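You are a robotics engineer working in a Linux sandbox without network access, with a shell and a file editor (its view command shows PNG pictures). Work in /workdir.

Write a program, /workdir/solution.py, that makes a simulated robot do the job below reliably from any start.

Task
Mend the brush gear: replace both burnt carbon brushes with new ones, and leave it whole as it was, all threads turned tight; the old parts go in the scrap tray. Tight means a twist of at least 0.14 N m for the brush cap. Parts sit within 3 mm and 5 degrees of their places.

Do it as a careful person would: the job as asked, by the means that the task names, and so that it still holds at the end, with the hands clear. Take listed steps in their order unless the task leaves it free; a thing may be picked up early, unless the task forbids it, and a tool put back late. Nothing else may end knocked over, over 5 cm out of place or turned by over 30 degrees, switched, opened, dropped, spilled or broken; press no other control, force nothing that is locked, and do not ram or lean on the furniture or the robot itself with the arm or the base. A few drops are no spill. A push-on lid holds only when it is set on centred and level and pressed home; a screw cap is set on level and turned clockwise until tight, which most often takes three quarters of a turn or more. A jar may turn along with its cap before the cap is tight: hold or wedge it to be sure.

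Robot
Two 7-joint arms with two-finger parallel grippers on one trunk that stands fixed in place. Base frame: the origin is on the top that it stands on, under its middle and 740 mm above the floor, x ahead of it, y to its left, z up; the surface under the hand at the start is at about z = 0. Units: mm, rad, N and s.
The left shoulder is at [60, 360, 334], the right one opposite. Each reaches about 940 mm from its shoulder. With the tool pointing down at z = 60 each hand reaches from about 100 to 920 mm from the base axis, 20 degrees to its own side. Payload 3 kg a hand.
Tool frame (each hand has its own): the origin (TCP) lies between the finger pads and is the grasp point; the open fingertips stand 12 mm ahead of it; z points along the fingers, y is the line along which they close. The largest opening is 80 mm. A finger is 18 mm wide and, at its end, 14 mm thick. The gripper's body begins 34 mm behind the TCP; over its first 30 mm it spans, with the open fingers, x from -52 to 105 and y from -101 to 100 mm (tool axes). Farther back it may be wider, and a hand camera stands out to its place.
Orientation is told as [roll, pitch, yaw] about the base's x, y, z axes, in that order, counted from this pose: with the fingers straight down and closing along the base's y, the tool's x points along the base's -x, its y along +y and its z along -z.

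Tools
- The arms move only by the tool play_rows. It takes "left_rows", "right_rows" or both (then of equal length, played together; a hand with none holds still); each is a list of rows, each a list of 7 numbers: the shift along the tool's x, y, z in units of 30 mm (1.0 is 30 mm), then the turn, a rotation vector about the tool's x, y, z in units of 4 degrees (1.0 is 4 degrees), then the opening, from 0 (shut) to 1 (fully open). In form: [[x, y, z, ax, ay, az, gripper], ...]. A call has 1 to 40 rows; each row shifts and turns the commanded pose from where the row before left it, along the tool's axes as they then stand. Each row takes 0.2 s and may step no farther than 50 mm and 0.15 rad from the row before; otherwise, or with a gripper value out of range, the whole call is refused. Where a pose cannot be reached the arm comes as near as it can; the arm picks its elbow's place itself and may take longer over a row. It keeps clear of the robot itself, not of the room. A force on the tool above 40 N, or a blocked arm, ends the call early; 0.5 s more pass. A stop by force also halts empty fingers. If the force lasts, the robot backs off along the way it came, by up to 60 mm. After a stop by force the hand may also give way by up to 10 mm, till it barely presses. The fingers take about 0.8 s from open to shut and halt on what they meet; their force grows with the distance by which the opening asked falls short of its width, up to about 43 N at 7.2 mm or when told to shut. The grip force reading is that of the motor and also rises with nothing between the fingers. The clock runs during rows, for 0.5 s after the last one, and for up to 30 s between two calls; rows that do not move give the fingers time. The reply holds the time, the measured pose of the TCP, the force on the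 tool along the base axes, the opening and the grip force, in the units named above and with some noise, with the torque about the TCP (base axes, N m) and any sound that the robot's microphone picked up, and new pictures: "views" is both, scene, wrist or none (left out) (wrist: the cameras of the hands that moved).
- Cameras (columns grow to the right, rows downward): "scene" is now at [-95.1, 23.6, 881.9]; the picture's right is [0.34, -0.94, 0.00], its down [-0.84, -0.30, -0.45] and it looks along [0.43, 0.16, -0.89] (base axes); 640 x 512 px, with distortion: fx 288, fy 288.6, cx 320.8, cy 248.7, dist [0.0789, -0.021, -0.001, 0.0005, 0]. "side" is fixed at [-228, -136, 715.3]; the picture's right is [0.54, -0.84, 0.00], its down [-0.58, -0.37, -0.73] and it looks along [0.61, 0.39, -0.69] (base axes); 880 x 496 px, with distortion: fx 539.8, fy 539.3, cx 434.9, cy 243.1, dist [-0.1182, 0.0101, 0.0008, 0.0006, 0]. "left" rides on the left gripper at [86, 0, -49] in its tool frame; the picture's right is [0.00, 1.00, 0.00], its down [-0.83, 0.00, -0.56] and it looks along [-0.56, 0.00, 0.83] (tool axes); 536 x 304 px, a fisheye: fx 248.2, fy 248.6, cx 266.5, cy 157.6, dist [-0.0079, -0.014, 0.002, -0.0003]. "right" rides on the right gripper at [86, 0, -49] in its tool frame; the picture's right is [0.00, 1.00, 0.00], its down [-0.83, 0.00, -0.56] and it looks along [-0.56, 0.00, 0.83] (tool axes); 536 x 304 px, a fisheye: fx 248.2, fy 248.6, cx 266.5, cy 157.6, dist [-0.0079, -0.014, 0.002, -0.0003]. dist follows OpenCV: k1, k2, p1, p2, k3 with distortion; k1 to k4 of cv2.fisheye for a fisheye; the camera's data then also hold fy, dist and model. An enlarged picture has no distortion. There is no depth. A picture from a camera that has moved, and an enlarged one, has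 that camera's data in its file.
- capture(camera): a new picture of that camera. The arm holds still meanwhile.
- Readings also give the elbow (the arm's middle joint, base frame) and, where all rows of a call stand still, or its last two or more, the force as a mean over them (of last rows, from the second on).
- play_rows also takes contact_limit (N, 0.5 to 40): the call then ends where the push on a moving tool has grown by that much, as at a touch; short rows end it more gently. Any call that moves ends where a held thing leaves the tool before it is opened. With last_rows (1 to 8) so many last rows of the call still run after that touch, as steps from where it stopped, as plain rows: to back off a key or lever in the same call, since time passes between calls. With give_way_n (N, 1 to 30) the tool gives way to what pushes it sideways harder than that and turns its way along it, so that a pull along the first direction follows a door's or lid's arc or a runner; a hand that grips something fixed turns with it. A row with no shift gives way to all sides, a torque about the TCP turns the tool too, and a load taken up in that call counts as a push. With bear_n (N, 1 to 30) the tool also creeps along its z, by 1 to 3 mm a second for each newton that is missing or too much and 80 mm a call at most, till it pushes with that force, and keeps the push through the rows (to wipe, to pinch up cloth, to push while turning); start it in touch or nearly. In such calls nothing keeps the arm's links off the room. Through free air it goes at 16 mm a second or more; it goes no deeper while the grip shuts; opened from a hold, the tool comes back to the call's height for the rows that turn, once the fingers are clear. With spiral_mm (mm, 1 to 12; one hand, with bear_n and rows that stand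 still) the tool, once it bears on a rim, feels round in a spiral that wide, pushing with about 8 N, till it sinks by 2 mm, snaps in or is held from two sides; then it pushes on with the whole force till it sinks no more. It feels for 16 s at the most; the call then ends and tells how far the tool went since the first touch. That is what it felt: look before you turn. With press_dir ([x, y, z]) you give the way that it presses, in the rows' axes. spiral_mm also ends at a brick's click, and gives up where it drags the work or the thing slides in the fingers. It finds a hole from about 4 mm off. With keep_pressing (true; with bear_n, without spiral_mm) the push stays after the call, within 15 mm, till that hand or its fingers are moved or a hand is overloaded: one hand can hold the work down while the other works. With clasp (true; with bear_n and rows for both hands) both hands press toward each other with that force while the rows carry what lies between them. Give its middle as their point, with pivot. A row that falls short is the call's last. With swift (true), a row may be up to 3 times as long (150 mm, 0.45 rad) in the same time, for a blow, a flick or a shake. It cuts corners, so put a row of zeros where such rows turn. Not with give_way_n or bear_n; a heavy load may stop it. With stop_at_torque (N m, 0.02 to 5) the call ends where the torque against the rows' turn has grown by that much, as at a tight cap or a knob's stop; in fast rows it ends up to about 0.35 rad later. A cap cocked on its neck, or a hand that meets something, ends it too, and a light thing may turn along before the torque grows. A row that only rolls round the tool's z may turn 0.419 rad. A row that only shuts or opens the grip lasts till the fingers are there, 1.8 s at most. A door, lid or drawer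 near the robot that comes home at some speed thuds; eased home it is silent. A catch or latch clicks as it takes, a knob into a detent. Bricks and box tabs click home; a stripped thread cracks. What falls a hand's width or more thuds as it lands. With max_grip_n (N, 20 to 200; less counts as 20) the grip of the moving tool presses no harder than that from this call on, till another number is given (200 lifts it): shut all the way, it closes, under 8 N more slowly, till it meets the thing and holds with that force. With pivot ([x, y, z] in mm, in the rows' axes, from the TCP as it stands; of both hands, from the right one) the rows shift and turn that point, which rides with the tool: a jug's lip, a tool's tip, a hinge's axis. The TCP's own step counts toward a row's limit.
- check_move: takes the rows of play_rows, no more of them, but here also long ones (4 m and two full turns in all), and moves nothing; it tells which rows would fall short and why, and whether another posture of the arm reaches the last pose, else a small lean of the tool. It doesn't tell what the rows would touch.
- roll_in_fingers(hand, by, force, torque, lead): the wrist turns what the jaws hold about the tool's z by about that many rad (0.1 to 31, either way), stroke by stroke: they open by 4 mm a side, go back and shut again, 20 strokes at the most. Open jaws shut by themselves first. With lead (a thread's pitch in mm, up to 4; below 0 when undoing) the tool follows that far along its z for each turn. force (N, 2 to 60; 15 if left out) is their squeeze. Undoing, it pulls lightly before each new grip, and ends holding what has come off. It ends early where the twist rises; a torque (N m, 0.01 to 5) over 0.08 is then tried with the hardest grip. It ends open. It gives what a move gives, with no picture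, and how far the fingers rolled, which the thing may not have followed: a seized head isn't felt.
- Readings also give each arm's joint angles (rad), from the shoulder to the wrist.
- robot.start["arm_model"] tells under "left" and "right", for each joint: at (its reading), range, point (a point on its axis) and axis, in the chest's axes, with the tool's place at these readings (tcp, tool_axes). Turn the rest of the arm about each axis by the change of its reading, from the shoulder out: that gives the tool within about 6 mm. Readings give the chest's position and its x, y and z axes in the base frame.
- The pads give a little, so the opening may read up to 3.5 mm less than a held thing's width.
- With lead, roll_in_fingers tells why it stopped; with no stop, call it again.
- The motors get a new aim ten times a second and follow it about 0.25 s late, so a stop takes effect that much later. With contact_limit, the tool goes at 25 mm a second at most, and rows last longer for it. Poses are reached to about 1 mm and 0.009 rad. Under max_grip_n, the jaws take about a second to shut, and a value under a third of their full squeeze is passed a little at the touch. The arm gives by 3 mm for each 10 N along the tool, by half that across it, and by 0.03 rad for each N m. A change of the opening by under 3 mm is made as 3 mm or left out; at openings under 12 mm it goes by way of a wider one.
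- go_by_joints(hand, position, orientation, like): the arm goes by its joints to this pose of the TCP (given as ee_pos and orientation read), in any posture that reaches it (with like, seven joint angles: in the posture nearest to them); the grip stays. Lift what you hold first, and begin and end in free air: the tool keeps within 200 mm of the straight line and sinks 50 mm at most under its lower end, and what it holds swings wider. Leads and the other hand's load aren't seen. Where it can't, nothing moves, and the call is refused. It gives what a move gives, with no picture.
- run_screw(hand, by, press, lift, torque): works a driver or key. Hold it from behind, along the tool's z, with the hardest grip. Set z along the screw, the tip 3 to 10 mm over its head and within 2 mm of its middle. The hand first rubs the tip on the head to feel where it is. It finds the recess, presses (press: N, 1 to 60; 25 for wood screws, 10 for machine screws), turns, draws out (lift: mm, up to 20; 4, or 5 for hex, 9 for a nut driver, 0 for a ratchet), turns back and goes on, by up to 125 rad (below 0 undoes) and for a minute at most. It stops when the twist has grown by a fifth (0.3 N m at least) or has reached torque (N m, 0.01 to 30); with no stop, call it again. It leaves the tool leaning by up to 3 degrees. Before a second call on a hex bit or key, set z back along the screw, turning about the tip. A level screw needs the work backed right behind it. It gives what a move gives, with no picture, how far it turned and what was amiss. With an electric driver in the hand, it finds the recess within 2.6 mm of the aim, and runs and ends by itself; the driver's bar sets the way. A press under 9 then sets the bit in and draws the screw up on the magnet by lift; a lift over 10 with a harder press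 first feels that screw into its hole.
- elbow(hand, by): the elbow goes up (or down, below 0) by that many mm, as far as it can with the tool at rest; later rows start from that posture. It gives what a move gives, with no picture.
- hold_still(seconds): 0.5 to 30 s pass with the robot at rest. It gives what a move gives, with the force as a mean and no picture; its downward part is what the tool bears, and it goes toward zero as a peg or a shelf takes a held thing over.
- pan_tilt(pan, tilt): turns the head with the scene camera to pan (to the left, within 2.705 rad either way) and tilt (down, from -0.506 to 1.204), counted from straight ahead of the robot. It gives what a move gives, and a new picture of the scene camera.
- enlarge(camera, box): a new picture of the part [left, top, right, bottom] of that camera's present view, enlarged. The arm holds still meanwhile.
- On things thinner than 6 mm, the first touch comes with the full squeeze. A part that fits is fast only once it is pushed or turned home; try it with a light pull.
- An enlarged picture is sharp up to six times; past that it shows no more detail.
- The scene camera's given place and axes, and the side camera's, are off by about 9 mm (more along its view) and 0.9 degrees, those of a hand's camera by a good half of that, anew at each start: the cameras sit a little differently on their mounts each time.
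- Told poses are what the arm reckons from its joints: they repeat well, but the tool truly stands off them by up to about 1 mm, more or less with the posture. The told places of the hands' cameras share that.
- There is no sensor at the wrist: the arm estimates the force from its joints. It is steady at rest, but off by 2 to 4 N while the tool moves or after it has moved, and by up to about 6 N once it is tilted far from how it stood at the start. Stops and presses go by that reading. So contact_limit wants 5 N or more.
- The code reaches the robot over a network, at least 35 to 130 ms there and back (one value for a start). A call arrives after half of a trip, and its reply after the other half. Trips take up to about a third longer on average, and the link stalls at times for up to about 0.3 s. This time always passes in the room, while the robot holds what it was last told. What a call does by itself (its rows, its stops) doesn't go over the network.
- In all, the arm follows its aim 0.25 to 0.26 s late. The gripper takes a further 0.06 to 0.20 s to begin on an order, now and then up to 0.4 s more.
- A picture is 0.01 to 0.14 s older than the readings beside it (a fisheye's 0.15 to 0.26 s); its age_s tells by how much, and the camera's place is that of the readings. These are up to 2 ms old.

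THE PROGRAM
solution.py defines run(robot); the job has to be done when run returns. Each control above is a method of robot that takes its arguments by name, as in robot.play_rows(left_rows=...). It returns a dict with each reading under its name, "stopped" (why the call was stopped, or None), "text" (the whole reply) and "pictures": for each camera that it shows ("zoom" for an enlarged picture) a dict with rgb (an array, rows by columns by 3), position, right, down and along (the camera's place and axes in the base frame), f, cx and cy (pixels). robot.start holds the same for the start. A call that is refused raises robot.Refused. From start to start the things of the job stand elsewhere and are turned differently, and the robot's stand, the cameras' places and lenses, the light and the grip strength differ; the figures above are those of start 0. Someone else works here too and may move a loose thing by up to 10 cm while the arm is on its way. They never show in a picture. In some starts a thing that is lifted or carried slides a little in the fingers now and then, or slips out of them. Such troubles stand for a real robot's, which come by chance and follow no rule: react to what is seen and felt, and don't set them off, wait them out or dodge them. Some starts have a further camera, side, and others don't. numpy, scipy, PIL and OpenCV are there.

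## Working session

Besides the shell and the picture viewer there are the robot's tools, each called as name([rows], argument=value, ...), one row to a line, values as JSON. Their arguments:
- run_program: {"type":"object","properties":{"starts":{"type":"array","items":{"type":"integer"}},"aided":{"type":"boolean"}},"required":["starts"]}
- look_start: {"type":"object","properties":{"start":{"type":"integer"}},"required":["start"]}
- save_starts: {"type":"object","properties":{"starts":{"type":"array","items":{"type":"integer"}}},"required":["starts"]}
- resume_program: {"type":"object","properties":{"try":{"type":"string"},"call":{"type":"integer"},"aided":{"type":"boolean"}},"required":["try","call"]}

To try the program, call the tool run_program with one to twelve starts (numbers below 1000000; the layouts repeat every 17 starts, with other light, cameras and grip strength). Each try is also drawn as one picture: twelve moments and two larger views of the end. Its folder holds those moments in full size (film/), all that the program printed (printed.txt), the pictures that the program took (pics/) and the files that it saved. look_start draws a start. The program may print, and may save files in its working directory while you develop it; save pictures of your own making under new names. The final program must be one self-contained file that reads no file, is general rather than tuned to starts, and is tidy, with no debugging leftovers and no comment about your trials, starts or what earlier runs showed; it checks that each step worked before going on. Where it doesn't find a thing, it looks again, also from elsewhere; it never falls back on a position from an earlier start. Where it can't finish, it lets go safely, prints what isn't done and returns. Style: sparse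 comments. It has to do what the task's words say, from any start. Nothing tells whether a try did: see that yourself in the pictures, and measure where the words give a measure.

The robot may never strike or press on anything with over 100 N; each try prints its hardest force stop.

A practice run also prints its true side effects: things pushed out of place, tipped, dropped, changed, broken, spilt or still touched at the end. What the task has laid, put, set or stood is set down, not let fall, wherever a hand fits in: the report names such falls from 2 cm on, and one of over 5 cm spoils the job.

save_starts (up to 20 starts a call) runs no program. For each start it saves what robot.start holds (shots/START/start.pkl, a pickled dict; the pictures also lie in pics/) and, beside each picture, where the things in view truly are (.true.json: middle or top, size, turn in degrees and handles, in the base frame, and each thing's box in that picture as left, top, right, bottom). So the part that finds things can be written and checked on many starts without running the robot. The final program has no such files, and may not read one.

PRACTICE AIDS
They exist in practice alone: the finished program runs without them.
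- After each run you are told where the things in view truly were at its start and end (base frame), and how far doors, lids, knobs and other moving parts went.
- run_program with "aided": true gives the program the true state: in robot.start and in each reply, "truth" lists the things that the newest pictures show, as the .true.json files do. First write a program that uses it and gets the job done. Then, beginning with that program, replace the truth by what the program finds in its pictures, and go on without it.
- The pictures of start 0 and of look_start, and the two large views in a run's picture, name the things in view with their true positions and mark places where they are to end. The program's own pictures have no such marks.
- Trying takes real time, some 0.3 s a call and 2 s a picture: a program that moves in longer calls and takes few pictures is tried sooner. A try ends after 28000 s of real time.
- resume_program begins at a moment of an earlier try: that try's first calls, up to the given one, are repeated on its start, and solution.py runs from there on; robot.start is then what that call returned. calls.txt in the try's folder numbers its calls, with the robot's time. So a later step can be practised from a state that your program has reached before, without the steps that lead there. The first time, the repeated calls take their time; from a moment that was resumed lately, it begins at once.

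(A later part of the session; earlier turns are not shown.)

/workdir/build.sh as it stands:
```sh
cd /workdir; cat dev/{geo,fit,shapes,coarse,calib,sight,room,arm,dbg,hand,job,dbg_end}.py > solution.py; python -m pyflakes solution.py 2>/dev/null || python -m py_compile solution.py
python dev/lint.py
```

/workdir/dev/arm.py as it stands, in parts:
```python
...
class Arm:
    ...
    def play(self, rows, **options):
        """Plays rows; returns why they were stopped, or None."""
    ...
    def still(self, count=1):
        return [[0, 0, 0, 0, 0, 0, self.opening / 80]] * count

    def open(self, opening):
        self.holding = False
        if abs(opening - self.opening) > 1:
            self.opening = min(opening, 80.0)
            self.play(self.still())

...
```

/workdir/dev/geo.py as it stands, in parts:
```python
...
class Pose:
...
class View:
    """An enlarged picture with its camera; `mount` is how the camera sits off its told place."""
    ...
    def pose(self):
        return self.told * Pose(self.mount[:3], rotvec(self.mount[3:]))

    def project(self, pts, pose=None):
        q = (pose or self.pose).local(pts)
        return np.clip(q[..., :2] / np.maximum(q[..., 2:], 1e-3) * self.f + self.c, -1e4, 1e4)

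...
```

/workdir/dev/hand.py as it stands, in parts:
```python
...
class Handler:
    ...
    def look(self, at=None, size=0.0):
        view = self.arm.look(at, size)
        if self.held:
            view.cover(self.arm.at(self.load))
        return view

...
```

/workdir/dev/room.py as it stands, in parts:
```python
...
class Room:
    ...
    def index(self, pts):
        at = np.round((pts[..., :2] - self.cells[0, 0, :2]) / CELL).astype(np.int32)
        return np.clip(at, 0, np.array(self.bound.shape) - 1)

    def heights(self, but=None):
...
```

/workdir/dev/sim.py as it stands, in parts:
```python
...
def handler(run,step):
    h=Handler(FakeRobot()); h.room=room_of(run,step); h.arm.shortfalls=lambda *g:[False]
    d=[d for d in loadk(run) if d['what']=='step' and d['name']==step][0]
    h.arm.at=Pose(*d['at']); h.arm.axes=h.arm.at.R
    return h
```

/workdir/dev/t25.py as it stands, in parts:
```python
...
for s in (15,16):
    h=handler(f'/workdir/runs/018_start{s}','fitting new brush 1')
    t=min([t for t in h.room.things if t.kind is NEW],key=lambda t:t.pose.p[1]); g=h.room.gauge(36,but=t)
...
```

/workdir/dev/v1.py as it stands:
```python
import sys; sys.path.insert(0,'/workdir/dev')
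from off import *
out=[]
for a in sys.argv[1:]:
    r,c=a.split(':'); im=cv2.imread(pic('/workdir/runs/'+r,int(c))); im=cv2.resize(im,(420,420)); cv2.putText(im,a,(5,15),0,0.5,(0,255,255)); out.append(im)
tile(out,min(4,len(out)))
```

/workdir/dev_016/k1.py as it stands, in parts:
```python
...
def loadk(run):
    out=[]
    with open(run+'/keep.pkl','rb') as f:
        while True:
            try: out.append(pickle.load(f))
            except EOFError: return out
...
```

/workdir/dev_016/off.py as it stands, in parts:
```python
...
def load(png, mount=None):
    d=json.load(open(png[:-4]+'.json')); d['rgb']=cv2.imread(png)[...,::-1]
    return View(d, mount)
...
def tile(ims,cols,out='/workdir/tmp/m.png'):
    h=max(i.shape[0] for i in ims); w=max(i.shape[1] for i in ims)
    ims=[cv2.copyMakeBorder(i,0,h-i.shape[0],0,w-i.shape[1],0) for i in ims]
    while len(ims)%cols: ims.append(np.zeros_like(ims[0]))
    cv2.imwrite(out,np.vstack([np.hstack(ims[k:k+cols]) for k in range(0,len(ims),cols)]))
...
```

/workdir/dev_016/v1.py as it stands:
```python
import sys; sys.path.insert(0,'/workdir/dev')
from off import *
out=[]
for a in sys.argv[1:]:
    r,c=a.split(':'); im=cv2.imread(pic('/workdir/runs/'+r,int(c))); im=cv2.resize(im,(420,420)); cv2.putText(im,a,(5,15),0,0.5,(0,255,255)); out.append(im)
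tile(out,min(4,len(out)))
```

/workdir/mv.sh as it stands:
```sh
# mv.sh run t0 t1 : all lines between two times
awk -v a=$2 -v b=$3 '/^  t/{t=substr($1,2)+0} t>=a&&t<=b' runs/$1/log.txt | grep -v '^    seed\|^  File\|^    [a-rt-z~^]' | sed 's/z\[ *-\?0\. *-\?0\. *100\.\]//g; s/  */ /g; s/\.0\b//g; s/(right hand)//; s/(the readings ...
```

```bash
cd /workdir; cat > solution.py <<'EOF'
import numpy as np
def cap(r):
    return [t for t in r['truth'] if t['name'] == 'brush cap' and t['centre'][0] > 400][0]
def run(robot):
    robot.enlarge(camera='right', box=[116, 4, 416, 304])
    P = lambda rows, **k: robot.play_rows(right_rows=rows, **k)
    S, O = [[0,0,0,0,0,0,0]]*2, [[0,0,0,0,0,0,0.7]]
    out = []
    def moved(a, r):
        return round(float(np.linalg.norm(np.subtract(a['centre'], cap(r)['centre']))))
    for i in range(70):
        r = P([[0,0,0,0,0,0.33,0.7]] + S)
        a = cap(r)
        ang = round((np.degrees(r['right_orientation'][2]) - a['yaw']) % 360)
        d = moved(a, P(O))
        s = f"{ang}:{d}"
        for k in range(4):
            if d < 7: break
            r = P(S + [[0,0,0.05,0,0,0,0]]*4 + S)
            a = cap(r); f = r['right_force'][2]
            r = P(O + O + [[0,0,-0.2,0,0,0,0.7]])
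            d = moved(a, r)
            s += f">{f:.0f}N:{d}"
        out.append(s)
        if d >= 7: break
    print(*out, r['right_ee_pos'], cap(r))
EOF
```

```text
(no output)
```

resume_program(try="022_start14", call=172, aided=true)

```text
start 14: the program ran to its end; ended at 322 s after 15 calls; force stops 0; side effects: none; picture: runs/032_start14/film.png
truly, at the start (base frame, mm): new carbon brush middle [399.0, 200.0, 6.0], turned -172.0 degrees; new carbon brush middle [164.0, 131.0, 23.0], turned 95.0 degrees; brush guard middle [290.0, 64.0, 104.0], turned -135.0 degrees; scrap top [495.0, 240.0, 4.0], turned -128.0 degrees; leaflet middle [612.0, 7.0, 133.0], turned -143.0 degrees; yellow coil middle [523.0, 460.0, 12.0], turned -116.0 degrees; blue coil middle [590.0, 392.0, 12.0], turned -139.0 degrees; blue coil middle [590.0, 534.0, 12.0], turned -150.0 degrees; red coil middle [654.0, 463.0, 12.0], turned -155.0 degrees; scrap tray middle [495.0, 240.0, 15.0], turned -128.0 degrees; hand nut middle [633.0, 315.0, 8.0], turned -135.0 degrees
truly, at the end (base frame, mm): new carbon brush middle [287.0, 310.0, 23.0], turned -123.0 degrees; new carbon brush middle [164.0, 131.0, 23.0], turned 95.0 degrees; brush cap middle [447.0, 140.0, 14.0], turned -160.0 degrees; brush cap middle [265.0, 39.0, 94.0], turned -135.0 degrees; brush guard middle [252.0, 203.0, 30.0], turned -105.0 degrees; burnt carbon brush middle [315.0, 88.0, 81.0], turned -135.0 degrees; scrap top [495.0, 241.0, 4.0], turned -128.0 degrees; scrap tray middle [495.0, 241.0, 15.0], turned -128.0 degrees; leaflet middle [612.0, 7.0, 133.0], turned -143.0 degrees; hand nut middle [633.0, 315.0, 8.0], turned -135.0 degrees; blue coil middle [590.0,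 392.0, 12.0], turned -139.0 degrees; yellow coil middle [523.0, 460.0, 12.0], turned -116.0 degrees; connection board middle [721.0, 368.0, 9.0], turned -135.0 degrees; red coil middle [654.0, 463.0, 12.0], turned -155.0 degrees; blue coil middle [590.0, 534.0, 12.0], turned -150.0 degrees
13:9>14N:0 11:9>14N:8>14N:9>14N:8>13N:9 [447.6, 130.8, 19.5] {'name': 'brush cap', 'centre': [447.0, 140.0, 14.0], 'size': [38.0, 38.0, 28.0], 'yaw': -160.0, 'tilt': 0, 'foot_top_z': [0.0, 28.0]}
```

```bash
cd /workdir; cat > solution.py <<'EOF'
import numpy as np
def cap(r):
    return [t for t in r['truth'] if t['name'] == 'brush cap' and t['centre'][0] > 400][0]
def run(robot):
    robot.enlarge(camera='right', box=[116, 4, 416, 304])
    P = lambda rows, **k: robot.play_rows(right_rows=rows, **k)
    S, O = [[0,0,0,0,0,0,0]]*2, [[0,0,0,0,0,0,0.7]]
    out = []
    def moved(a, r):
        return round(float(np.linalg.norm(np.subtract(a['centre'], cap(r)['centre']))))
    for i in range(70):
        r = P([[0,0,0,0,0,-0.33,0.7]] + S)
        a = cap(r); w = r['right_width']
        ang = round((np.degrees(r['right_orientation'][2]) - a['yaw']) % 360)
        d = moved(a, P(O))
        s = f"{ang}:{d}"
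        for k in range(6):
            if d < 7: break
            r = P(S + [[0,0,0.07,0,0,0,0]]*4 + S)
            a = cap(r); f = r['right_force'][2]
            r = P([[0,0,0,0,0,-1.5,0]] + [[0,0,0,0,0,0,0.7]] + [[0,0,-0.28,0,0,1.5,0.7]])
            d = moved(a, r)
            s += f">{f:.0f}N:{d}"
        out.append(s)
        if d >= 7: break
    print(*out, r['right_ee_pos'], cap(r))
EOF
```

```text
(no output)
```

resume_program(try="022_start14", call=172, aided=true)

```text
start 14: the program ran to its end; ended at 536 s after 161 calls; force stops 1, the hardest at 40 N; side effects: br scrap is still touched; br leaflet is still touched; picture: runs/033_start14/film.png
truly, at the start (base frame, mm): new carbon brush middle [399.0, 200.0, 6.0], turned -172.0 degrees; new carbon brush middle [164.0, 131.0, 23.0], turned 95.0 degrees; brush guard middle [290.0, 64.0, 104.0], turned -135.0 degrees; scrap top [495.0, 240.0, 4.0], turned -128.0 degrees; leaflet middle [612.0, 7.0, 133.0], turned -143.0 degrees; yellow coil middle [523.0, 460.0, 12.0], turned -116.0 degrees; blue coil middle [590.0, 392.0, 12.0], turned -139.0 degrees; blue coil middle [590.0, 534.0, 12.0], turned -150.0 degrees; red coil middle [654.0, 463.0, 12.0], turned -155.0 degrees; scrap tray middle [495.0, 240.0, 15.0], turned -128.0 degrees; hand nut middle [633.0, 315.0, 8.0], turned -135.0 degrees
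truly, at the end (base frame, mm): new carbon brush middle [287.0, 310.0, 23.0], turned -123.0 degrees; new carbon brush middle [164.0, 131.0, 23.0], turned 95.0 degrees; brush cap middle [455.0, 132.0, 14.0], turned -128.0 degrees; brush cap middle [265.0, 39.0, 94.0], turned -135.0 degrees; brush guard middle [252.0, 203.0, 30.0], turned -105.0 degrees; burnt carbon brush middle [315.0, 88.0, 81.0], turned -135.0 degrees; scrap top [496.0, 245.0, 4.0], turned -128.0 degrees; scrap tray middle [496.0, 245.0, 15.0], turned -128.0 degrees; leaflet middle [612.0, 9.0, 133.0], turned -142.0 degrees; hand nut middle [633.0, 315.0, 8.0], turned -135.0 degrees; blue coil middle [590.0, 392.0, 12.0], turned -139.0 degrees; yellow coil middle [523.0, 460.0, 12.0], turned -116.0 degrees; connection board middle [721.0, 368.0, 9.0], turned -135.0 degrees; red coil middle [654.0, 463.0, 12.0], turned -155.0 degrees; blue coil middle [590.0, 534.0, 12.0], turned -150.0 degrees
16:9>18N:1 13:9>17N:6 8:0 9:0 10:0 11:0 13:0 14:0 15:0 17:0 18:0 19:0 21:0 22:0 23:0 24:0 26:0 27:9>18N:6 25:7>16N:1 22:0 23:0 23:0 25:0 26:0 28:0 29:0 30:0 31:0 33:0 34:0 35:1 37:0 38:0 39:0 41:8>18N:9>17N:9>18N:4 37:0 38:0 40:0 41:1 41:9>17N:9>16N:10>18N:4 30:1 32:0 33:1 35:0 36:0 38:0 39:0 40:0 41:0 43:0 44:0 45:0 47:0 48:0 49:0 50:0 52:0 53:1 54:0 55:0 57:0 58:0 59:0 60:0 62:1 63:0 65:0 67:1 67:0 68:0 [452.1, 137.7, 32.2] {'name': 'brush cap', 'centre': [455.0, 132.0, 14.0], 'size': [38.0, 38.0, 28.0], 'yaw': -128.0, 'tilt': 0, 'foot_top_z': [0.0, 28.0]}
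```

```bash
cd /workdir; bash build.sh; bash mv.sh 022_start12 70 90 220; cat dev/sim.py; cat dev/off.py
```

```text
unused: ['ON_HEAD', 'VERBOSE', 'TRUTH']
 t70.2 n7 p[406.1 158.4 56.8] y229 p-12 w19.3 f[ 1.3 1. -2.2] e[ 280. -186. 501.] 
 t74.8 n19 p[141.1 185.1 42.1] y139 p-12.2 w19.3 f[ 1.7 -0.2 0.9] e[ 164. -149. 561.] 
 t76.2 n4 p[141.4 184.4 26.4] y139 p-12.2 w19.3 f[2.1 0.7 0.6] e[ 166. -140. 551.] {'cl': 8}
 t78.7 n16 p[140.5 185.3 14.4] y139 p-12.2 w19.3 f[ 1.1 0.7 -0.4] e[ 168. -133. 543.] {'cl': 6} stopped in row 10 : the force on the tool changed by as much as was asked
 t79.7 n1 p[140.5 185.3 14.3] y139 p-12.2 w37.3 f[ 0.6 0.7 -0.8] e[ 168. -133. 543.] 
 t80.9 n3 p[146.5 179. 53.3] y139 p-12.2 w37.3 f[ 1.6 0.3 -2.4] e[ 164. -159. 569.] 
NOTE grips 1
 t83.5 n9 p[171.1 159.5 62.7] y139.3 p-26 w44.3 f[ 0.6 -0.2 -1. ] e[ 215. -193. 568.] heard: pop stopped in row 9 : the force on the tool passed its limit at 40 N 
Traceback (most recent call last):
<run_path>.Blocked: the arm cannot get to where it is needed

 t85.1 n1 p[171. 159.4 62.6] y139.3 p-26 w62.3 f[ 1.1 0.4 -1.1] e[ 216. -193. 567.] heard: snap
 t87.7 n10 p[169.7 158.3 260. ] y139.3 p-26 w62.3 f[-0.6 -0.2 -3.7] e[ 74. -284. 651.] 
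# offline Handler with a fake arm
import os,sys; sys.path.insert(0,'/workdir/dev')
os.environ['PARTS']='geo fit shapes coarse calib sight room arm hand'
from t20 import *
import off
def trace_note(*a): print('NOTE',*a)
off.trace_note=trace_note
START=pickle.load(open(glob.glob('/workdir/shots/*/start.pkl')[0],'rb'))
class FakeRobot:
    start=START
    class Refused(Exception): pass
def handler(run,step):
    h=Handler(FakeRobot()); h.room=room_of(run,step); h.arm.shortfalls=lambda *g:[False]
    d=[d for d in loadk(run) if d['what']=='step' and d['name']==step][0]
    h.arm.at=Pose(*d['at']); h.arm.axes=h.arm.at.R
    return h
# offline helpers
import json, glob, os, re, sys, time
import numpy as np, cv2
for f in os.environ.get('PARTS','geo fit shapes coarse calib sight room arm').split():
    exec(open(f'/workdir/dev/{f}.py').read())
np.set_printoptions(suppress=True, precision=2, linewidth=200)
def load(png, mount=None):
    d=json.load(open(png[:-4]+'.json')); d['rgb']=cv2.imread(png)[...,::-1]
    return View(d, mount)
def draw(view, shape, pose, img=None, k=2, col=(0,255,0)):
    if img is None: img=cv2.resize(np.ascontiguousarray(view.pic['rgb'][...,::-1]),None,fx=k,fy=k,interpolation=cv2.INTER_CUBIC)
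    pts,px,n,s=outline(view,shape,pose)
    for p in px: cv2.circle(img,tuple(((p+0.5)*k*16-8).astype(int)),16,col,-1,cv2.LINE_AA,4)
    return img
def tile(ims,cols,out='/workdir/tmp/m.png'):
    h=max(i.shape[0] for i in ims); w=max(i.shape[1] for i in ims)
    ims=[cv2.copyMakeBorder(i,0,h-i.shape[0],0,w-i.shape[1],0) for i in ims]
    while len(ims)%cols: ims.append(np.zeros_like(ims[0]))
    cv2.imwrite(out,np.vstack([np.hstack(ims[k:k+cols]) for k in range(0,len(ims),cols)]))
GC={1:(325.3,99),2:(325.3,99),4:(325.3,99),9:(325.3,99),5:(254.6,28.3),3:(219.2,-7.1)}
def gear_true(s): return flat(*GC.get(s%17,(290,63.6)),0,rad(45))
FINGER = np.array([(x, y, z) for x in (-10, 10) for y, z in ((0, 13), (15, 13), (50, -34), (8, -34), (0, -10))], float)
LENS=Pose([86,0,-49],Rotation.from_matrix(np.column_stack([[0,1,0],[-0.828,0,-0.5605],[-0.5605,0,0.828]])).as_matrix())
def wrist(png,m,width=80):
    v=load(png,m); at=v.told*LENS.inv(); v.at=at
    for side in (-1,1): v.cover(at((FINGER+[0,width/2,0])*[1,side,1]))
    return v
BR={0:[(179,134,23,-106),(239,246,23,113)],1:[(231,426,23,59),(340,293,23,44)],2:[(259,173,23,34),(384,428,23,-92)],3:[(94,56,23,-133),(189,81,23,163)],4:[(225,216,23,-112),(255,184,23,30)],5:[(134,94,23,109),(252,280,23,91)],6:[(184,124,23,146),(294,317,23,-151)],7:[(159,182,23,-9),(529,237,23,172)],8:[(156,149,23,9),(394,89,31,41)],9:[(215,138,23,-101),(330,239,23,-20)],10:[(215,248,23,82),(275,221,23,-135)],11:[(232,167,23,140),(460,364,23,-171)],12:[(296,248,23,165),(406,158,6,85)],13:[(327,311,23,62),(430,430,23,156)],14:[(164,131,23,95),(399,200,6,-172)],15:[(241,256,23,0),(382,-24,23,-84)],16:[(154,131,23,-133),(326,-24,23,0)]}
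S14=[35,36,37,41,42,44,45,46,47,48,49,50]
import pickle
def setup(s):
    m,p,yaw=pickle.load(open('/workdir/tmp/cal14.pkl','rb'))[s]
    fs=sorted(glob.glob(f'/workdir/runs/014_start{s}/pics/*zoom.png'))
    vs=[wrist(f,m) for f in fs[1:]]
    tint=np.median(np.vstack([v.soft[:380][v.clear[:380]>0] for v in vs[2:6]]),0)
    G=flat(*p,yaw)
    room=Room(G,tint); room.add(GUARD,G); room.prepare(vs)
    return [v for v in vs if v.f<400],[v for v in vs if v.f>=400],room
LOG=[]
def trace_seed(kind,rest,at,m,pose,score): LOG.append(f'{rest}@{at[0]:.0f},{at[1]:.0f}:{m:.2f}>{score:.2f}')
def hmap(room,k=2,but=None):
    h=room.heights(but)[50:320,100:380]
    img=cv2.applyColorMap((np.sqrt(np.clip(h/300,0,1))*255).astype(np.uint8),cv2.COLORMAP_TURBO); img[h==0]=255
    return cv2.resize(img[::-1,::-1],None,fx=k,fy=k,interpolation=cv2.INTER_NEAREST)
def pic(run,call):
    calls=[int(l.split()[0]) for l in open(run+'/calls.txt') if 'enlarge' in l]
    fs=sorted(glob.glob(run+'/pics/*zoom.png'),key=lambda f:int(f.split('/')[-1].split('_')[0]))
    return fs[calls.index(call)]
```

```bash
cd /workdir; cat dev/{geo,fit,shapes,arm}.py > solution.py; cat >> solution.py <<'EOF'
def trace(*a): pass
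def run(robot):
    L, R = Arm(robot, 'left'), Arm(robot, 'right')
    R.go(vec(450, -60, 330, 0, 0))
    L.go(vec(450, 330, 420, rad(-90), rad(-50)))
    out = []
    for yaw in (0, 90):
        R.go(vec(450, -60, 330, rad(yaw), 0)); R.play(R.still(2))
        L.play(L.still(1))
        v = L.look(R.at([20, 0, -110]), 230)
        out.append((v.pic, R.at.p, R.at.R))
    import pickle; pickle.dump(out, open('side.pkl', 'wb'))
    print(L.here, R.here)
EOF
```

```text
(no output)
```

run_program(starts=[0], aided=true)

```text
start 0: the program ran to its end; ended at 13 s after 10 calls; force stops 0; side effects: none; picture: runs/034_start0/film.png
truly, at the start (base frame, mm): new carbon brush middle [179.0, 134.0, 23.0], turned -106.0 degrees; new carbon brush middle [239.0, 246.0, 23.0], turned 113.0 degrees; brush guard middle [290.0, 64.0, 104.0], turned -135.0 degrees; scrap top [456.0, 192.0, 4.0], turned 151.0 degrees; leaflet middle [568.0, -24.0, 133.0], turned -127.0 degrees; yellow coil middle [523.0, 460.0, 12.0], turned -116.0 degrees; blue coil middle [590.0, 392.0, 12.0], turned -139.0 degrees; blue coil middle [590.0, 534.0, 12.0], turned -150.0 degrees; hand nut middle [633.0, 315.0, 8.0], turned -135.0 degrees; scrap tray middle [456.0, 192.0, 15.0], turned 151.0 degrees; red coil middle [654.0, 463.0, 12.0], turned -155.0 degrees; connection board middle [721.0, 368.0, 9.0], turned -135.0 degrees
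truly, at the end (base frame, mm): new carbon brush middle [179.0, 134.0, 23.0], turned -106.0 degrees; new carbon brush middle [239.0, 246.0, 23.0], turned 113.0 degrees; brush guard middle [290.0, 64.0, 104.0], turned -135.0 degrees; scrap top [456.0, 192.0, 4.0], turned 151.0 degrees; leaflet middle [568.0, -24.0, 133.0], turned -127.0 degrees; scrap tray middle [456.0, 192.0, 15.0], turned 151.0 degrees; yellow coil middle [523.0, 460.0, 12.0], turned -116.0 degrees; blue coil middle [590.0, 392.0, 12.0], turned -139.0 degrees
[449.6        330.1        420.2          4.71238898  -0.87266463] [450.6        -60.         329.8          1.57079633  -0.        ]
```

```bash
cd /workdir; cat > dev/v6.py <<'EOF'
import sys; sys.path.insert(0,'/workdir/dev')
from off import *
ims=[]
for pic_,p,R in pickle.load(open('/workdir/runs/034_start0/side.pkl','rb')):
    v=View(pic_); at=Pose(p,R); k=800/v.w
    im=cv2.resize(np.ascontiguousarray(pic_['rgb'][...,::-1]),None,fx=k,fy=k,interpolation=cv2.INTER_CUBIC)
    first=not ims
    for a in range(-100,141,20):
        for z in range(-280,21,20):
            q=v.project(at([a,0,z] if first else [0,a,z]))*k
            cv2.circle(im,tuple(q.astype(int)),3 if a%100==0 and z%100==0 else 1,(0,255,255),-1)
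    for q in v.project(at(PALM[abs(PALM[:,1 if first else 0])<14]))*k: cv2.circle(im,tuple(q.astype(int)),2,(0,0,255),-1)
    ims.append(im)
tile(ims,2)
EOF
python dev/v6.py
```

```text
(no output)
```

View /workdir/tmp/m.png

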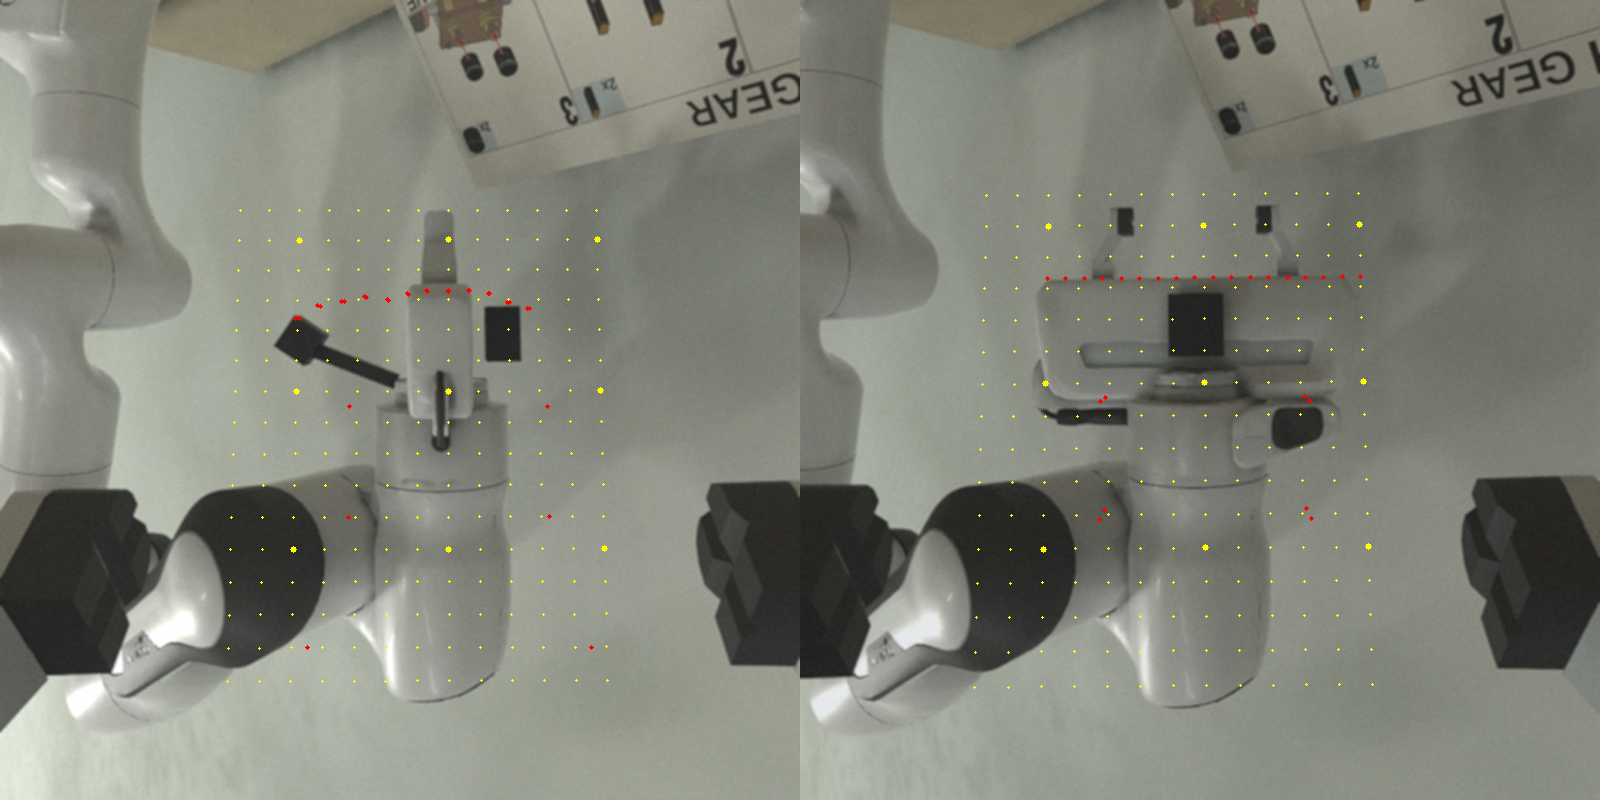

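```bash
cd /workdir; grep -n "59\.4" runs/022_start16/log.txt | head -3 | cut -c1-250; bash mv.sh 022_start16 238 275 190
```

```text
119:  t228.8 n6 p[326.  -25.   59.4] y90.4 p0.0 w35.3 f[ 0.4 -0.9  1.4] tz0.03 e[ 180. -247.  616.] {'contact_limit': 12} stopped in row 5 (right hand): the force on the tool changed by as much as was asked
 t239.6 n16 p[338.2 -73.6 249.7] y151.7 p0 w80.2 f[0.1 1.3 0. ] e[ 40. -375. 660.] 
 t245.7 n26 p[274.7 -23.6 250. ] y-28.3 p-0 w80.2 f[0.9 3.2 0.6] e[ -20. -337. 650.] 
NOTE on seat 0.05707501046872085 1
FOUND new brush [324.8 -24.5 23. ] yaw-0.3 TRUE [326, -24, 23] yaw0 tilt0 
NOTE grips 7
 t252.4 n23 p[325.4 -24.3 91.8] y104.7 p0 w39.9 f[0.6 1.6 0.4] e[ 155. -266. 632.] 
GLANCE 154 new brush [324.8 -24.5 23. ] yaw-0.3 -> [325.3 -24.7 23. ] yaw0.7 0.70 TRUE [326, -24, 23] yaw0 tilt0
 t254.1 n1 p[324.7 -24.7 74. ] y105.7 p0 w39.9 f[-0.5 1.8 -0.1] e[ 169. -256. 624.] 
 t256.1 n7 p[325.2 -24.2 44.2] y105.7 p0 w39.9 f[ 0.5 2.5 -1.2] e[ 190. -238. 608.] {'cl': 12}
 t257.4 n2 p[325.1 -24.3 44.1] y105.7 p0 w11.8 f[ 0.1 2.7 -1.1] e[ 190. -238. 607.] {'max_grip_n': 200}
 t258.7 n3 p[325.5 -23.8 55.7] y105.7 p0 w11.8 f[ 1.5 0.8 -2.1] e[ 183. -245. 614.] 
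 t261.6 n11 p[313.4 87.4 156.5] y134.9 p-0.2 w11.8 f[ 0.9 0.1 -0.5] e[ 150. -253. 629.] 
GRIP 161 new brush [ 0.5 -0. 21.1] -> [ 0.4 -0. 0.9] -0 0.68 0.69 [314. 86.8 134.5] yaw44.6 TRUE [316, 86, 136] yaw44 tilt1
HOLDER 0 [-0. -0.3 0. ] 0.91
 t262.9 n2 p[312.7 88.8 146.2] y134.9 p-0.2 w11.8 f[ 2.5 3.1 -1.1] e[ 156. -248. 625.] 
 t263.9 n2 p[312.9 88.6 136.5] y134.9 p-0.2 w11.8 f[-0.1 1.3 -0.5] e[ 161. -243. 622.] {'cl': 8}
 t265.7 n18 p[312.5 89.5 130. ] y134.9 p-0.2 w11.8 f[-1.4 2.1 0.9] e[ 162. -238. 620.] {'cl': 6} stopped in row 6 : the force on the tool changed by as much as was asked
 t269.9 n2 p[312.9 89.9 101.7] y134.8 p-0.4 w11.8 f[-1.3 0.8 1.2] e[ 177. -225. 607.] {'bear_n': 10, 'spiral_mm': 3, 'press_dir': [0.0034035455031175537, 2.5051351770306917e-19, 0.9999942079
 t270.9 n1 p[312.9 89.9 101.6] y134.8 p-0.4 w29.6 f[-0.9 1.2 0.3] e[ 177. -225. 607.] 
 t271.9 n2 p[313. 89.6 141.9] y134.8 p-0.4 w29.6 f[ 0.5 1.8 -1.7] e[ 157. -244. 624.] 
SITS 168 new brush [ 0. 0. -1.5] 0.88 0.59 [313.3 88.1 79.5] TRUE [315, 88, 81] yaw45 tilt0
STEP fitting new brush 2 271.9 call 168
NOTE grips 128
 t274.8 n8 p[152.9 131.7 91.7] y136.8 p-0 w35.7 f[-1.2 2.5 -0.1] e[ 140. -200. 607.] 
GLANCE 171 new brush [153.4 130.9 23. ] yaw46.8 -> [153.5 130.1 23. ] yaw48 0.78 TRUE [154, 131, 23] yaw-133 tilt0
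```

```bash
cd /workdir; cat dev/v4.py | head -40; python - <<'EOF'
import sys; sys.path.insert(0,'/workdir/dev')
from sim import *
h=handler('022_start16','fitting new brush 1')
for d in loadk('022_start16'):
    t=[t for t in d['truth'] if t['name']=='leaflet']
    if t: print(t[0]); break
top=h.room.heights()
for x in range(380,480,10): print(x,[int(top[tuple(h.room.index(vec(x,y,0)))]) for y in range(-90,20,10)])
EOF
sed -n 112,120p runs/022_start16/log.txt | cut -c1-200
```

```text
import sys; sys.path.insert(0,'/workdir/dev')
from off import *
from k1 import loadk
KINDS={k.name:k for k in (GUARD,CAP,NEW,BURNT,TRAY)}
def room_of(run, step):
    K=loadk(run); b=[d for d in K if 'bound' in d][0]; d=[d for d in K if d['what']=='step' and d['name']==step][0]
    room=Room(Pose(*d['gear']),d['tint']); room.bound=b['bound'].astype(np.float32)
    for n,p in d['things']: room.add(KINDS[n],p and Pose(*p))
    return room
def gmap(room,k=1.0):
    h=room.heights(); pts=room.gear(grid(-300,400,-330,330,1.5/k,0)); i=room.index(pts); h=h[i[...,0],i[...,1]].T[::-1]
    img=cv2.applyColorMap((np.sqrt(np.clip(h/300,0,1))*255).astype(np.uint8),cv2.COLORMAP_TURBO); img[h==0]=255
    return img
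if __name__=='__main__':
    tile([gmap(room_of(f'/workdir/runs/016_start{s}','fitting new brush 2')) for s in (12,14,15,16)],4)
  t221.4 n2 p[503.4 180.6  89.9] y134.9 p-0.1 w29.6 f[2.4 2.6 0.9] tz0.11 e[ 270. -174.  501.] 
GLANCE 134 burnt brush [503.9 181.1  27. ] yaw44.9 z[ -0.   0. 100.] -> [503.4 180.4  27. ] yaw43.5 z[  0.   0. 100.] 0.59 TRUE [504.0, 181.0, 27.0] yaw-135.0 tilt0
STEP fitting new brush 1 221.4 call 134
NOTE grips 9
  t225.5 n12 p[324.7 -24.4  91.7] y90.8 p-0.0 w35.7 f[-0.8  3.1 -1.9] tz0.1 e[ 155. -266.  632.] 
GLANCE 137 new brush [324.8 -24.5  23. ] yaw0.8 z[  0.   0. 100.] -> [324.9 -24.9  23. ] yaw0.4 z[  0.   0. 100.] 0.76 TRUE [326.0, -24.0, 23.0] yaw0.0 tilt0
  t227.2 n1 p[324.4 -24.6  73.4] y90.4 p0.0 w35.7 f[-0.7  2.5 -1. ] tz0.28 e[ 168. -256.  624.] 
  t228.8 n6 p[326.  -25.   59.4] y90.4 p0.0 w35.3 f[ 0.4 -0.9  1.4] tz0.03 e[ 180. -247.  616.] {'contact_limit': 12} stopped in row 5 (right hand): the force on the tool changed by as much as was ask
  t229.8 n1 p[325.5 -24.8  59.2] y90.4 p0.0 w30.4 f[ 0.3  1.5 -0.3] tz0.09 e[ 180. -247.  616.] Traceback (most recent call last):
  File "<stdin>", line 3, in <module>
  File "/workdir/dev/sim.py", line 13, in handler
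    h=Handler(FakeRobot()); h.room=room_of(run,step); h.arm.shortfalls=lambda *g:[False]
                                   ~~~~~~~^^^^^^^^^^
  File "/workdir/dev/v4.py", line 6, in room_of
    K=loadk(run); b=[d for d in K if 'bound' in d][0]; d=[d for d in K if d['what']=='step' and d['name']==step][0]
  File "/workdir/dev/k1.py", line 4, in loadk
    with open(run+'/keep.pkl','rb') as f:
         ~~~~^^^^^^^^^^^^^^^^^^^^^^
FileNotFoundError: [Errno 2] No such file or directory: '022_start16/keep.pkl'
```

```bash
cd /workdir; python - <<'EOF'
import sys; sys.path.insert(0,'/workdir/dev')
from sim import *
r='/workdir/runs/022_start16'
h=handler(r,'fitting new brush 1')
for d in loadk(r):
    t=[t for t in d['truth'] if t['name']=='leaflet']
    if t: print(t[0]); break
top=h.room.heights()
for x in range(400,480,10): print(x,[int(top[tuple(h.room.index(vec(x,y,0)))]) for y in range(-90,20,10)])
print([(t.kind.name,t.pose.p.round()) for t in h.room.things])
EOF
python dev/v1.py 022_start16:137
```

```text
{'name': 'leaflet', 'centre': [539.0, -44.0, 133.0], 'size': [420.0, 193.0, 265.0], 'yaw': -135.0, 'tilt': 0, 'foot_top_z': [0.0, 265.0]}
400 [73, 61, 49, 34, 34, 0, 0, 0, 0, 0, 0]
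410 [85, 73, 61, 45, 34, 34, 0, 0, 0, 0, 0]
420 [100, 88, 77, 61, 49, 37, 34, 34, 0, 0, 0]
430 [112, 100, 88, 73, 61, 49, 34, 34, 34, 0, 0]
440 [124, 112, 100, 84, 73, 61, 45, 34, 34, 0, 0]
450 [139, 128, 116, 100, 88, 76, 61, 49, 37, 34, 34]
460 [151, 139, 127, 112, 100, 88, 72, 61, 49, 34, 34]
470 [163, 151, 139, 124, 112, 100, 84, 72, 61, 45, 34]
[('guard', array([250., 202., -74.])), ('brush cap', array([304., 328.,  14.])), ('brush cap', array([430., 238.,  14.])), ('burnt brush', array([471., 141.,  27.])), ('burnt brush', array([503., 180.,  27.])), ('scrap tray', array([487., 161.,   0.])), ('new brush', array([153., 131.,  23.])), ('new brush', array([325., -24.,  23.]))]
```

View /workdir/runs/022_start16/film.png

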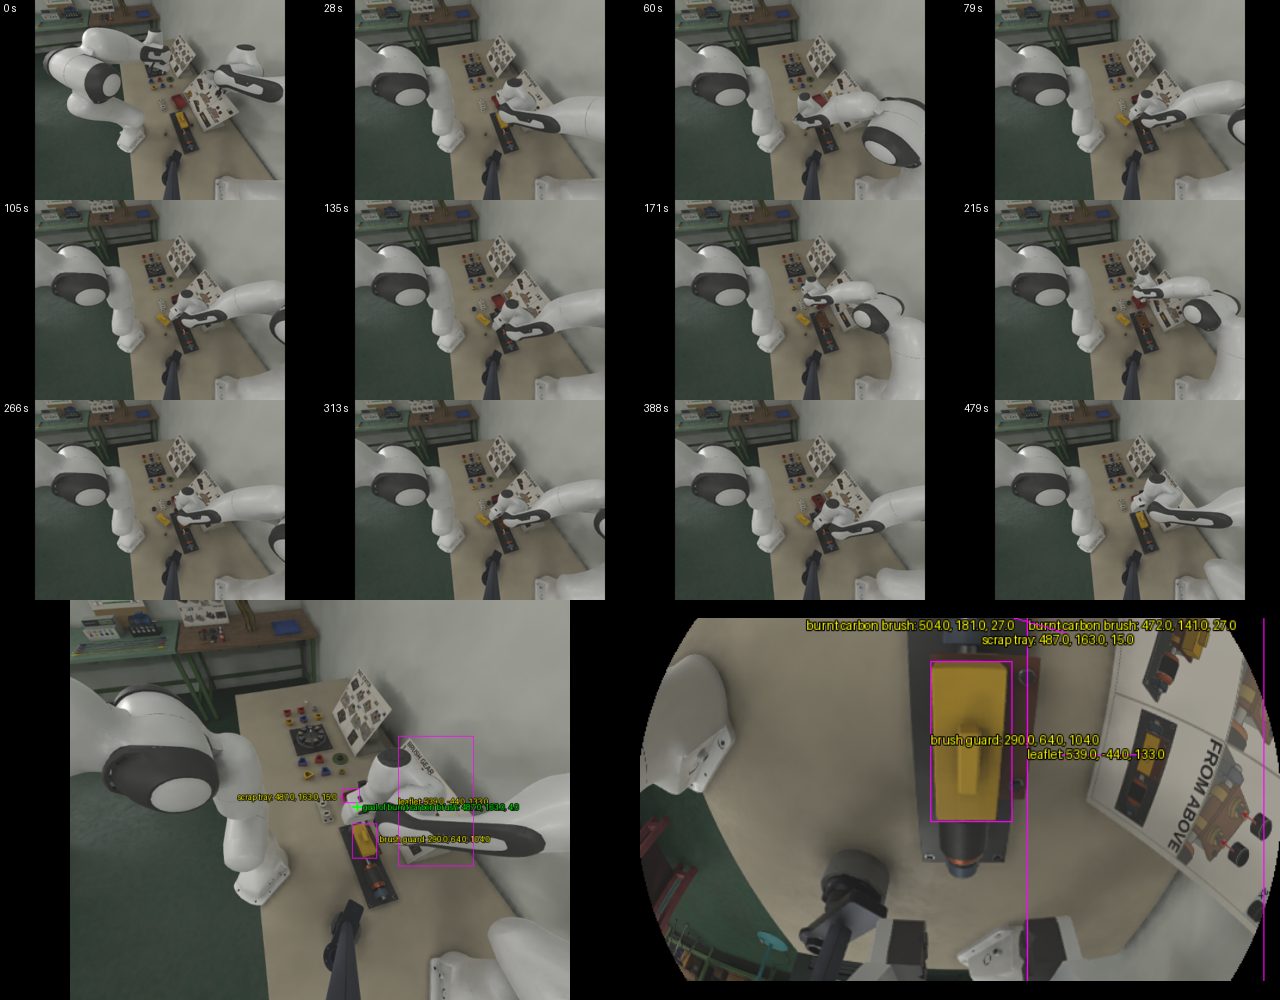

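```bash
cd /workdir; bash mv.sh 022_start14 50 215 185 | grep -v 'p0 w80\|p-0 w80\|w80.[0-9] \|^ short' | head -70
```

```text
 t50.5 n1 p[396.4 193.3 45.3] y82.6 p12 w44.2 f[-0.7 0.5 2.7] e[ 194. -110. 496.] 
 t52.5 n7 p[395.6 186.9 15.1] y82.6 p12 w44.2 f[-2.3 0.5 3.3] e[ 199. -105. 483.] {'cl': 12}
 t53.8 n2 p[395.6 187. 15. ] y82.6 p12 w19.2 f[-2.2 0.9 2.7] e[ 199. -105. 483.] {'max_grip_n': 200}
 t56.2 n3 p[395.5 186.7 26.9] y82.6 p12 w19.2 f[-0.5 0.4 0.7] e[ 197. -108. 490.] 
 t59.4 n24 p[348. 263.8 63.5] y168.6 p12.4 w0 f[ 0.4 -0.2 2.1] e[ 189. -111. 502.] stopped in row 13 : the held thing left the tool
NOTE LOST a part has slipped from the fingers
 t61 n1 p[348.1 263.7 63.3] y168.6 p12.4 w80 f[ 0. -0.4 2.4] e[ 189. -111. 502.] 
LOST new brush [336.1 266.2 54.4] yaw-27 z[-98. 20. -1.] TRUE [399, 200, 6] yaw-172 tilt90 
GLANCE 51 new brush [309.1 235.5 6. ] yaw157.7 z[-93. 38. 0.] -> [309.6 236.9 6. ] yaw159.1 z[-93. 36. 0.] 0.65 TRUE [310, 235, 9] yaw-112 tilt90
FOUND new brush [309.6 236.9 6. ] yaw159.1 z[-93. 36. 0.] TRUE [310, 235, 9] yaw-112 tilt90 
NOTE grips 2
 t91.5 n16 p[272. 250. 58.5] y-20.9 p-28 w44.2 f[-0.5 0.4 0.5] e[ 33. -79. 498.] 
GLANCE 54 new brush [309.6 236.9 6. ] yaw159.1 z[-93. 36. 0.] -> [308.5 233.6 6. ] yaw158.4 z[-93. 37. 0.] 0.33 TRUE [310, 235, 9] yaw-112 tilt90
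NOTE LOST a new brush is not in its place
 t93.5 n1 p[272. 250. 58.7] y-20.9 p-28 w80 f[-0.5 0.3 0.5] e[ 33. -79. 498.] 
LOST new brush [309.6 236.9 6. ] yaw159.1 z[-93. 36. 0.] TRUE [310, 235, 9] yaw-112 tilt90 
 t100.2 n29 p[293.3 190.5 249.4] y69 p0.2 w80 f[-1.6 0.3 1.2] e[ 75. -198. 617.] 
FOUND new brush [309.5 235. 6. ] yaw159 z[-93. 36. 0.] TRUE [310, 235, 9] yaw-112 tilt90 
NOTE grips 2
NOTE grips 50
 t120.8 n29 p[299.1 239.5 63.3] y159 p-0 w44.2 f[-0.2 0.3 -0.3] e[106. -98. 523.] 
GLANCE 74 new brush [309.5 235. 6. ] yaw159 z[-93. 36. 0.] -> [314.4 236.4 10. ] yaw-111.6 z[-93. 37. 0.] 0.22 TRUE [310, 235, 9] yaw-112 tilt90
NOTE LOST a new brush is not in its place
LOST new brush [309.5 235. 6. ] yaw159 z[-93. 36. 0.] TRUE [310, 235, 9] yaw-112 tilt90 
FOUND new brush [309.5 235. 6. ] yaw158.3 z[-93. 37. 0.] TRUE [310, 235, 9] yaw-112 tilt90 
NOTE grips 2
NOTE grips 52
 t147.6 n29 p[298.9 238.9 64.1] y158.3 p-0 w44.2 f[-1.3 0.4 1.1] e[106. -98. 524.] 
GLANCE 92 new brush [309.5 235. 6. ] yaw158.3 z[-93. 37. 0.] -> [308.3 237. 6. ] yaw168.3 z[-98. 20. 0.] 0.35 TRUE [310, 235, 9] yaw-112 tilt90
 t149.1 n1 p[296.3 240.2 45.7] y153.3 p-0 w44.2 f[-0.9 -0.7 2.8] e[105. -91. 513.] 
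 t151.1 n7 p[296.4 238.3 15.4] y153.3 p-0 w44.2 f[-0.2 0.3 2.1] e[111. -81. 496.] {'cl': 12}
 t152.5 n2 p[296.3 238.4 15.5] y153.3 p-0 w19.2 f[-0.2 0.4 2.2] e[110. -81. 496.] {'max_grip_n': 200}
 t155.4 n6 p[297. 238.5 45.5] y153.3 p-0 w19.2 f[ 0.1 -0.2 -0.3] e[108. -92. 514.] 
 t159.1 n17 p[281.1 282.7 60.3] y243 p0.3 w0 f[-1.6 2.1 2.2] e[146. -95. 505.] stopped in row 16 : the held thing left the tool
NOTE LOST a part has slipped from the fingers
 t160.7 n1 p[281. 282.6 60.4] y243 p0.3 w79.4 f[-1.1 1.9 1.6] e[146. -95. 505.] 
LOST new brush [286.3 292.8 50.8] yaw1.7 z[-45. -89. -0.] TRUE [310, 235, 9] yaw-112 tilt90 
 t167.7 n31 p[269.9 245.6 250. ] y70.9 p-0 w79.4 f[-0.2 1.1 1.6] e[ 83. -169. 598.] 
 t171.8 n16 p[314.2 251.2 249.9] y170.9 p0 w79.4 f[-3.2 -0.1 0.8] e[ 119. -163. 588.] 
 t177.9 n26 p[239.1 277.5 250.1] y-9.1 p-0 w79.4 f[-0.3 0.3 1. ] e[ 46. -142. 577.] 
 t186.9 n15 p[270.2 247.2 127.1] y70.7 p-0 w79.4 f[-1.1 0.2 1.4] e[ 82. -120. 554.] 
GLANCE 112 new brush [289.1 293.5 6. ] yaw-124.1 z[-56. -83. 0.] -> [288.7 293.8 6. ] yaw-123.8 z[-56. -83. 0.] 0.65 TRUE [290, 293, 6] yaw56 tilt90
FOUND new brush [288.7 293.8 6. ] yaw-123.8 z[-56. -83. 0.] TRUE [290, 293, 6] yaw56 tilt90 
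NOTE grips 1
 t190 n8 p[266.5 260.7 59.2] y56.2 p-28 w43.5 f[-1.6 1.3 0.7] e[ 72. -91. 520.] 
GLANCE 115 new brush [288.7 293.8 6. ] yaw-123.8 z[-56. -83. 0.] -> [287.9 292.8 6. ] yaw-123.3 z[-55. -84. 0.] 0.66 TRUE [290, 293, 6] yaw56 tilt90
 t191.7 n1 p[270.7 266.6 43.3] y56.7 p-28 w43.5 f[-1. 1.1 0.6] e[ 80. -83. 506.] 
 t193.7 n7 p[279.1 278.5 16.5] y56.7 p-28 w43.5 f[0. 0.3 2. ] e[ 89. -70. 481.] {'cl': 12}
 t195.2 n2 p[279.1 278.5 16.5] y56.7 p-28 w19.2 f[-0.1 0.3 1.9] e[ 89. -70. 481.] {'max_grip_n': 200}
 t198 n3 p[278.3 278.8 28.8] y56.7 p-28 w19.2 f[-0.1 2. -0.4] e[ 86. -74. 490.] 
 t206.9 n40 p[288.8 235. 151.4] y236.7 p61.9 w19.2 f[ 0.7 1.3 -0.3] e[ 82. -151. 584.] 
 t208.7 n6 p[280.1 301. 68.1] y236.7 p61.9 w19.2 f[-0.7 3.1 -1.3] e[ 80. -83. 506.] 
 t210.3 n5 p[280.4 300.8 50.6] y236.7 p61.9 w19.2 f[-1. 1.8 1.1] e[ 82. -77. 495.] {'cl': 8}
 t213.2 n16 p[280.7 302.2 41.6] y236.7 p61.9 w19.2 f[0. 1.6 1.2] e[ 84. -73. 489.] {'cl': 6} stopped in row 11 : the force on the tool changed by as much as was asked
 t214.4 n1 p[280.9 301.4 41.5] y236.7 p61.9 w37.1 f[0.1 3.1 0.1] e[ 84. -73. 489.] 
```

```bash
cd /workdir; python dev/v1.py 022_start14:51 022_start14:54 022_start14:74 022_start14:92
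```

```text
(no output)
```

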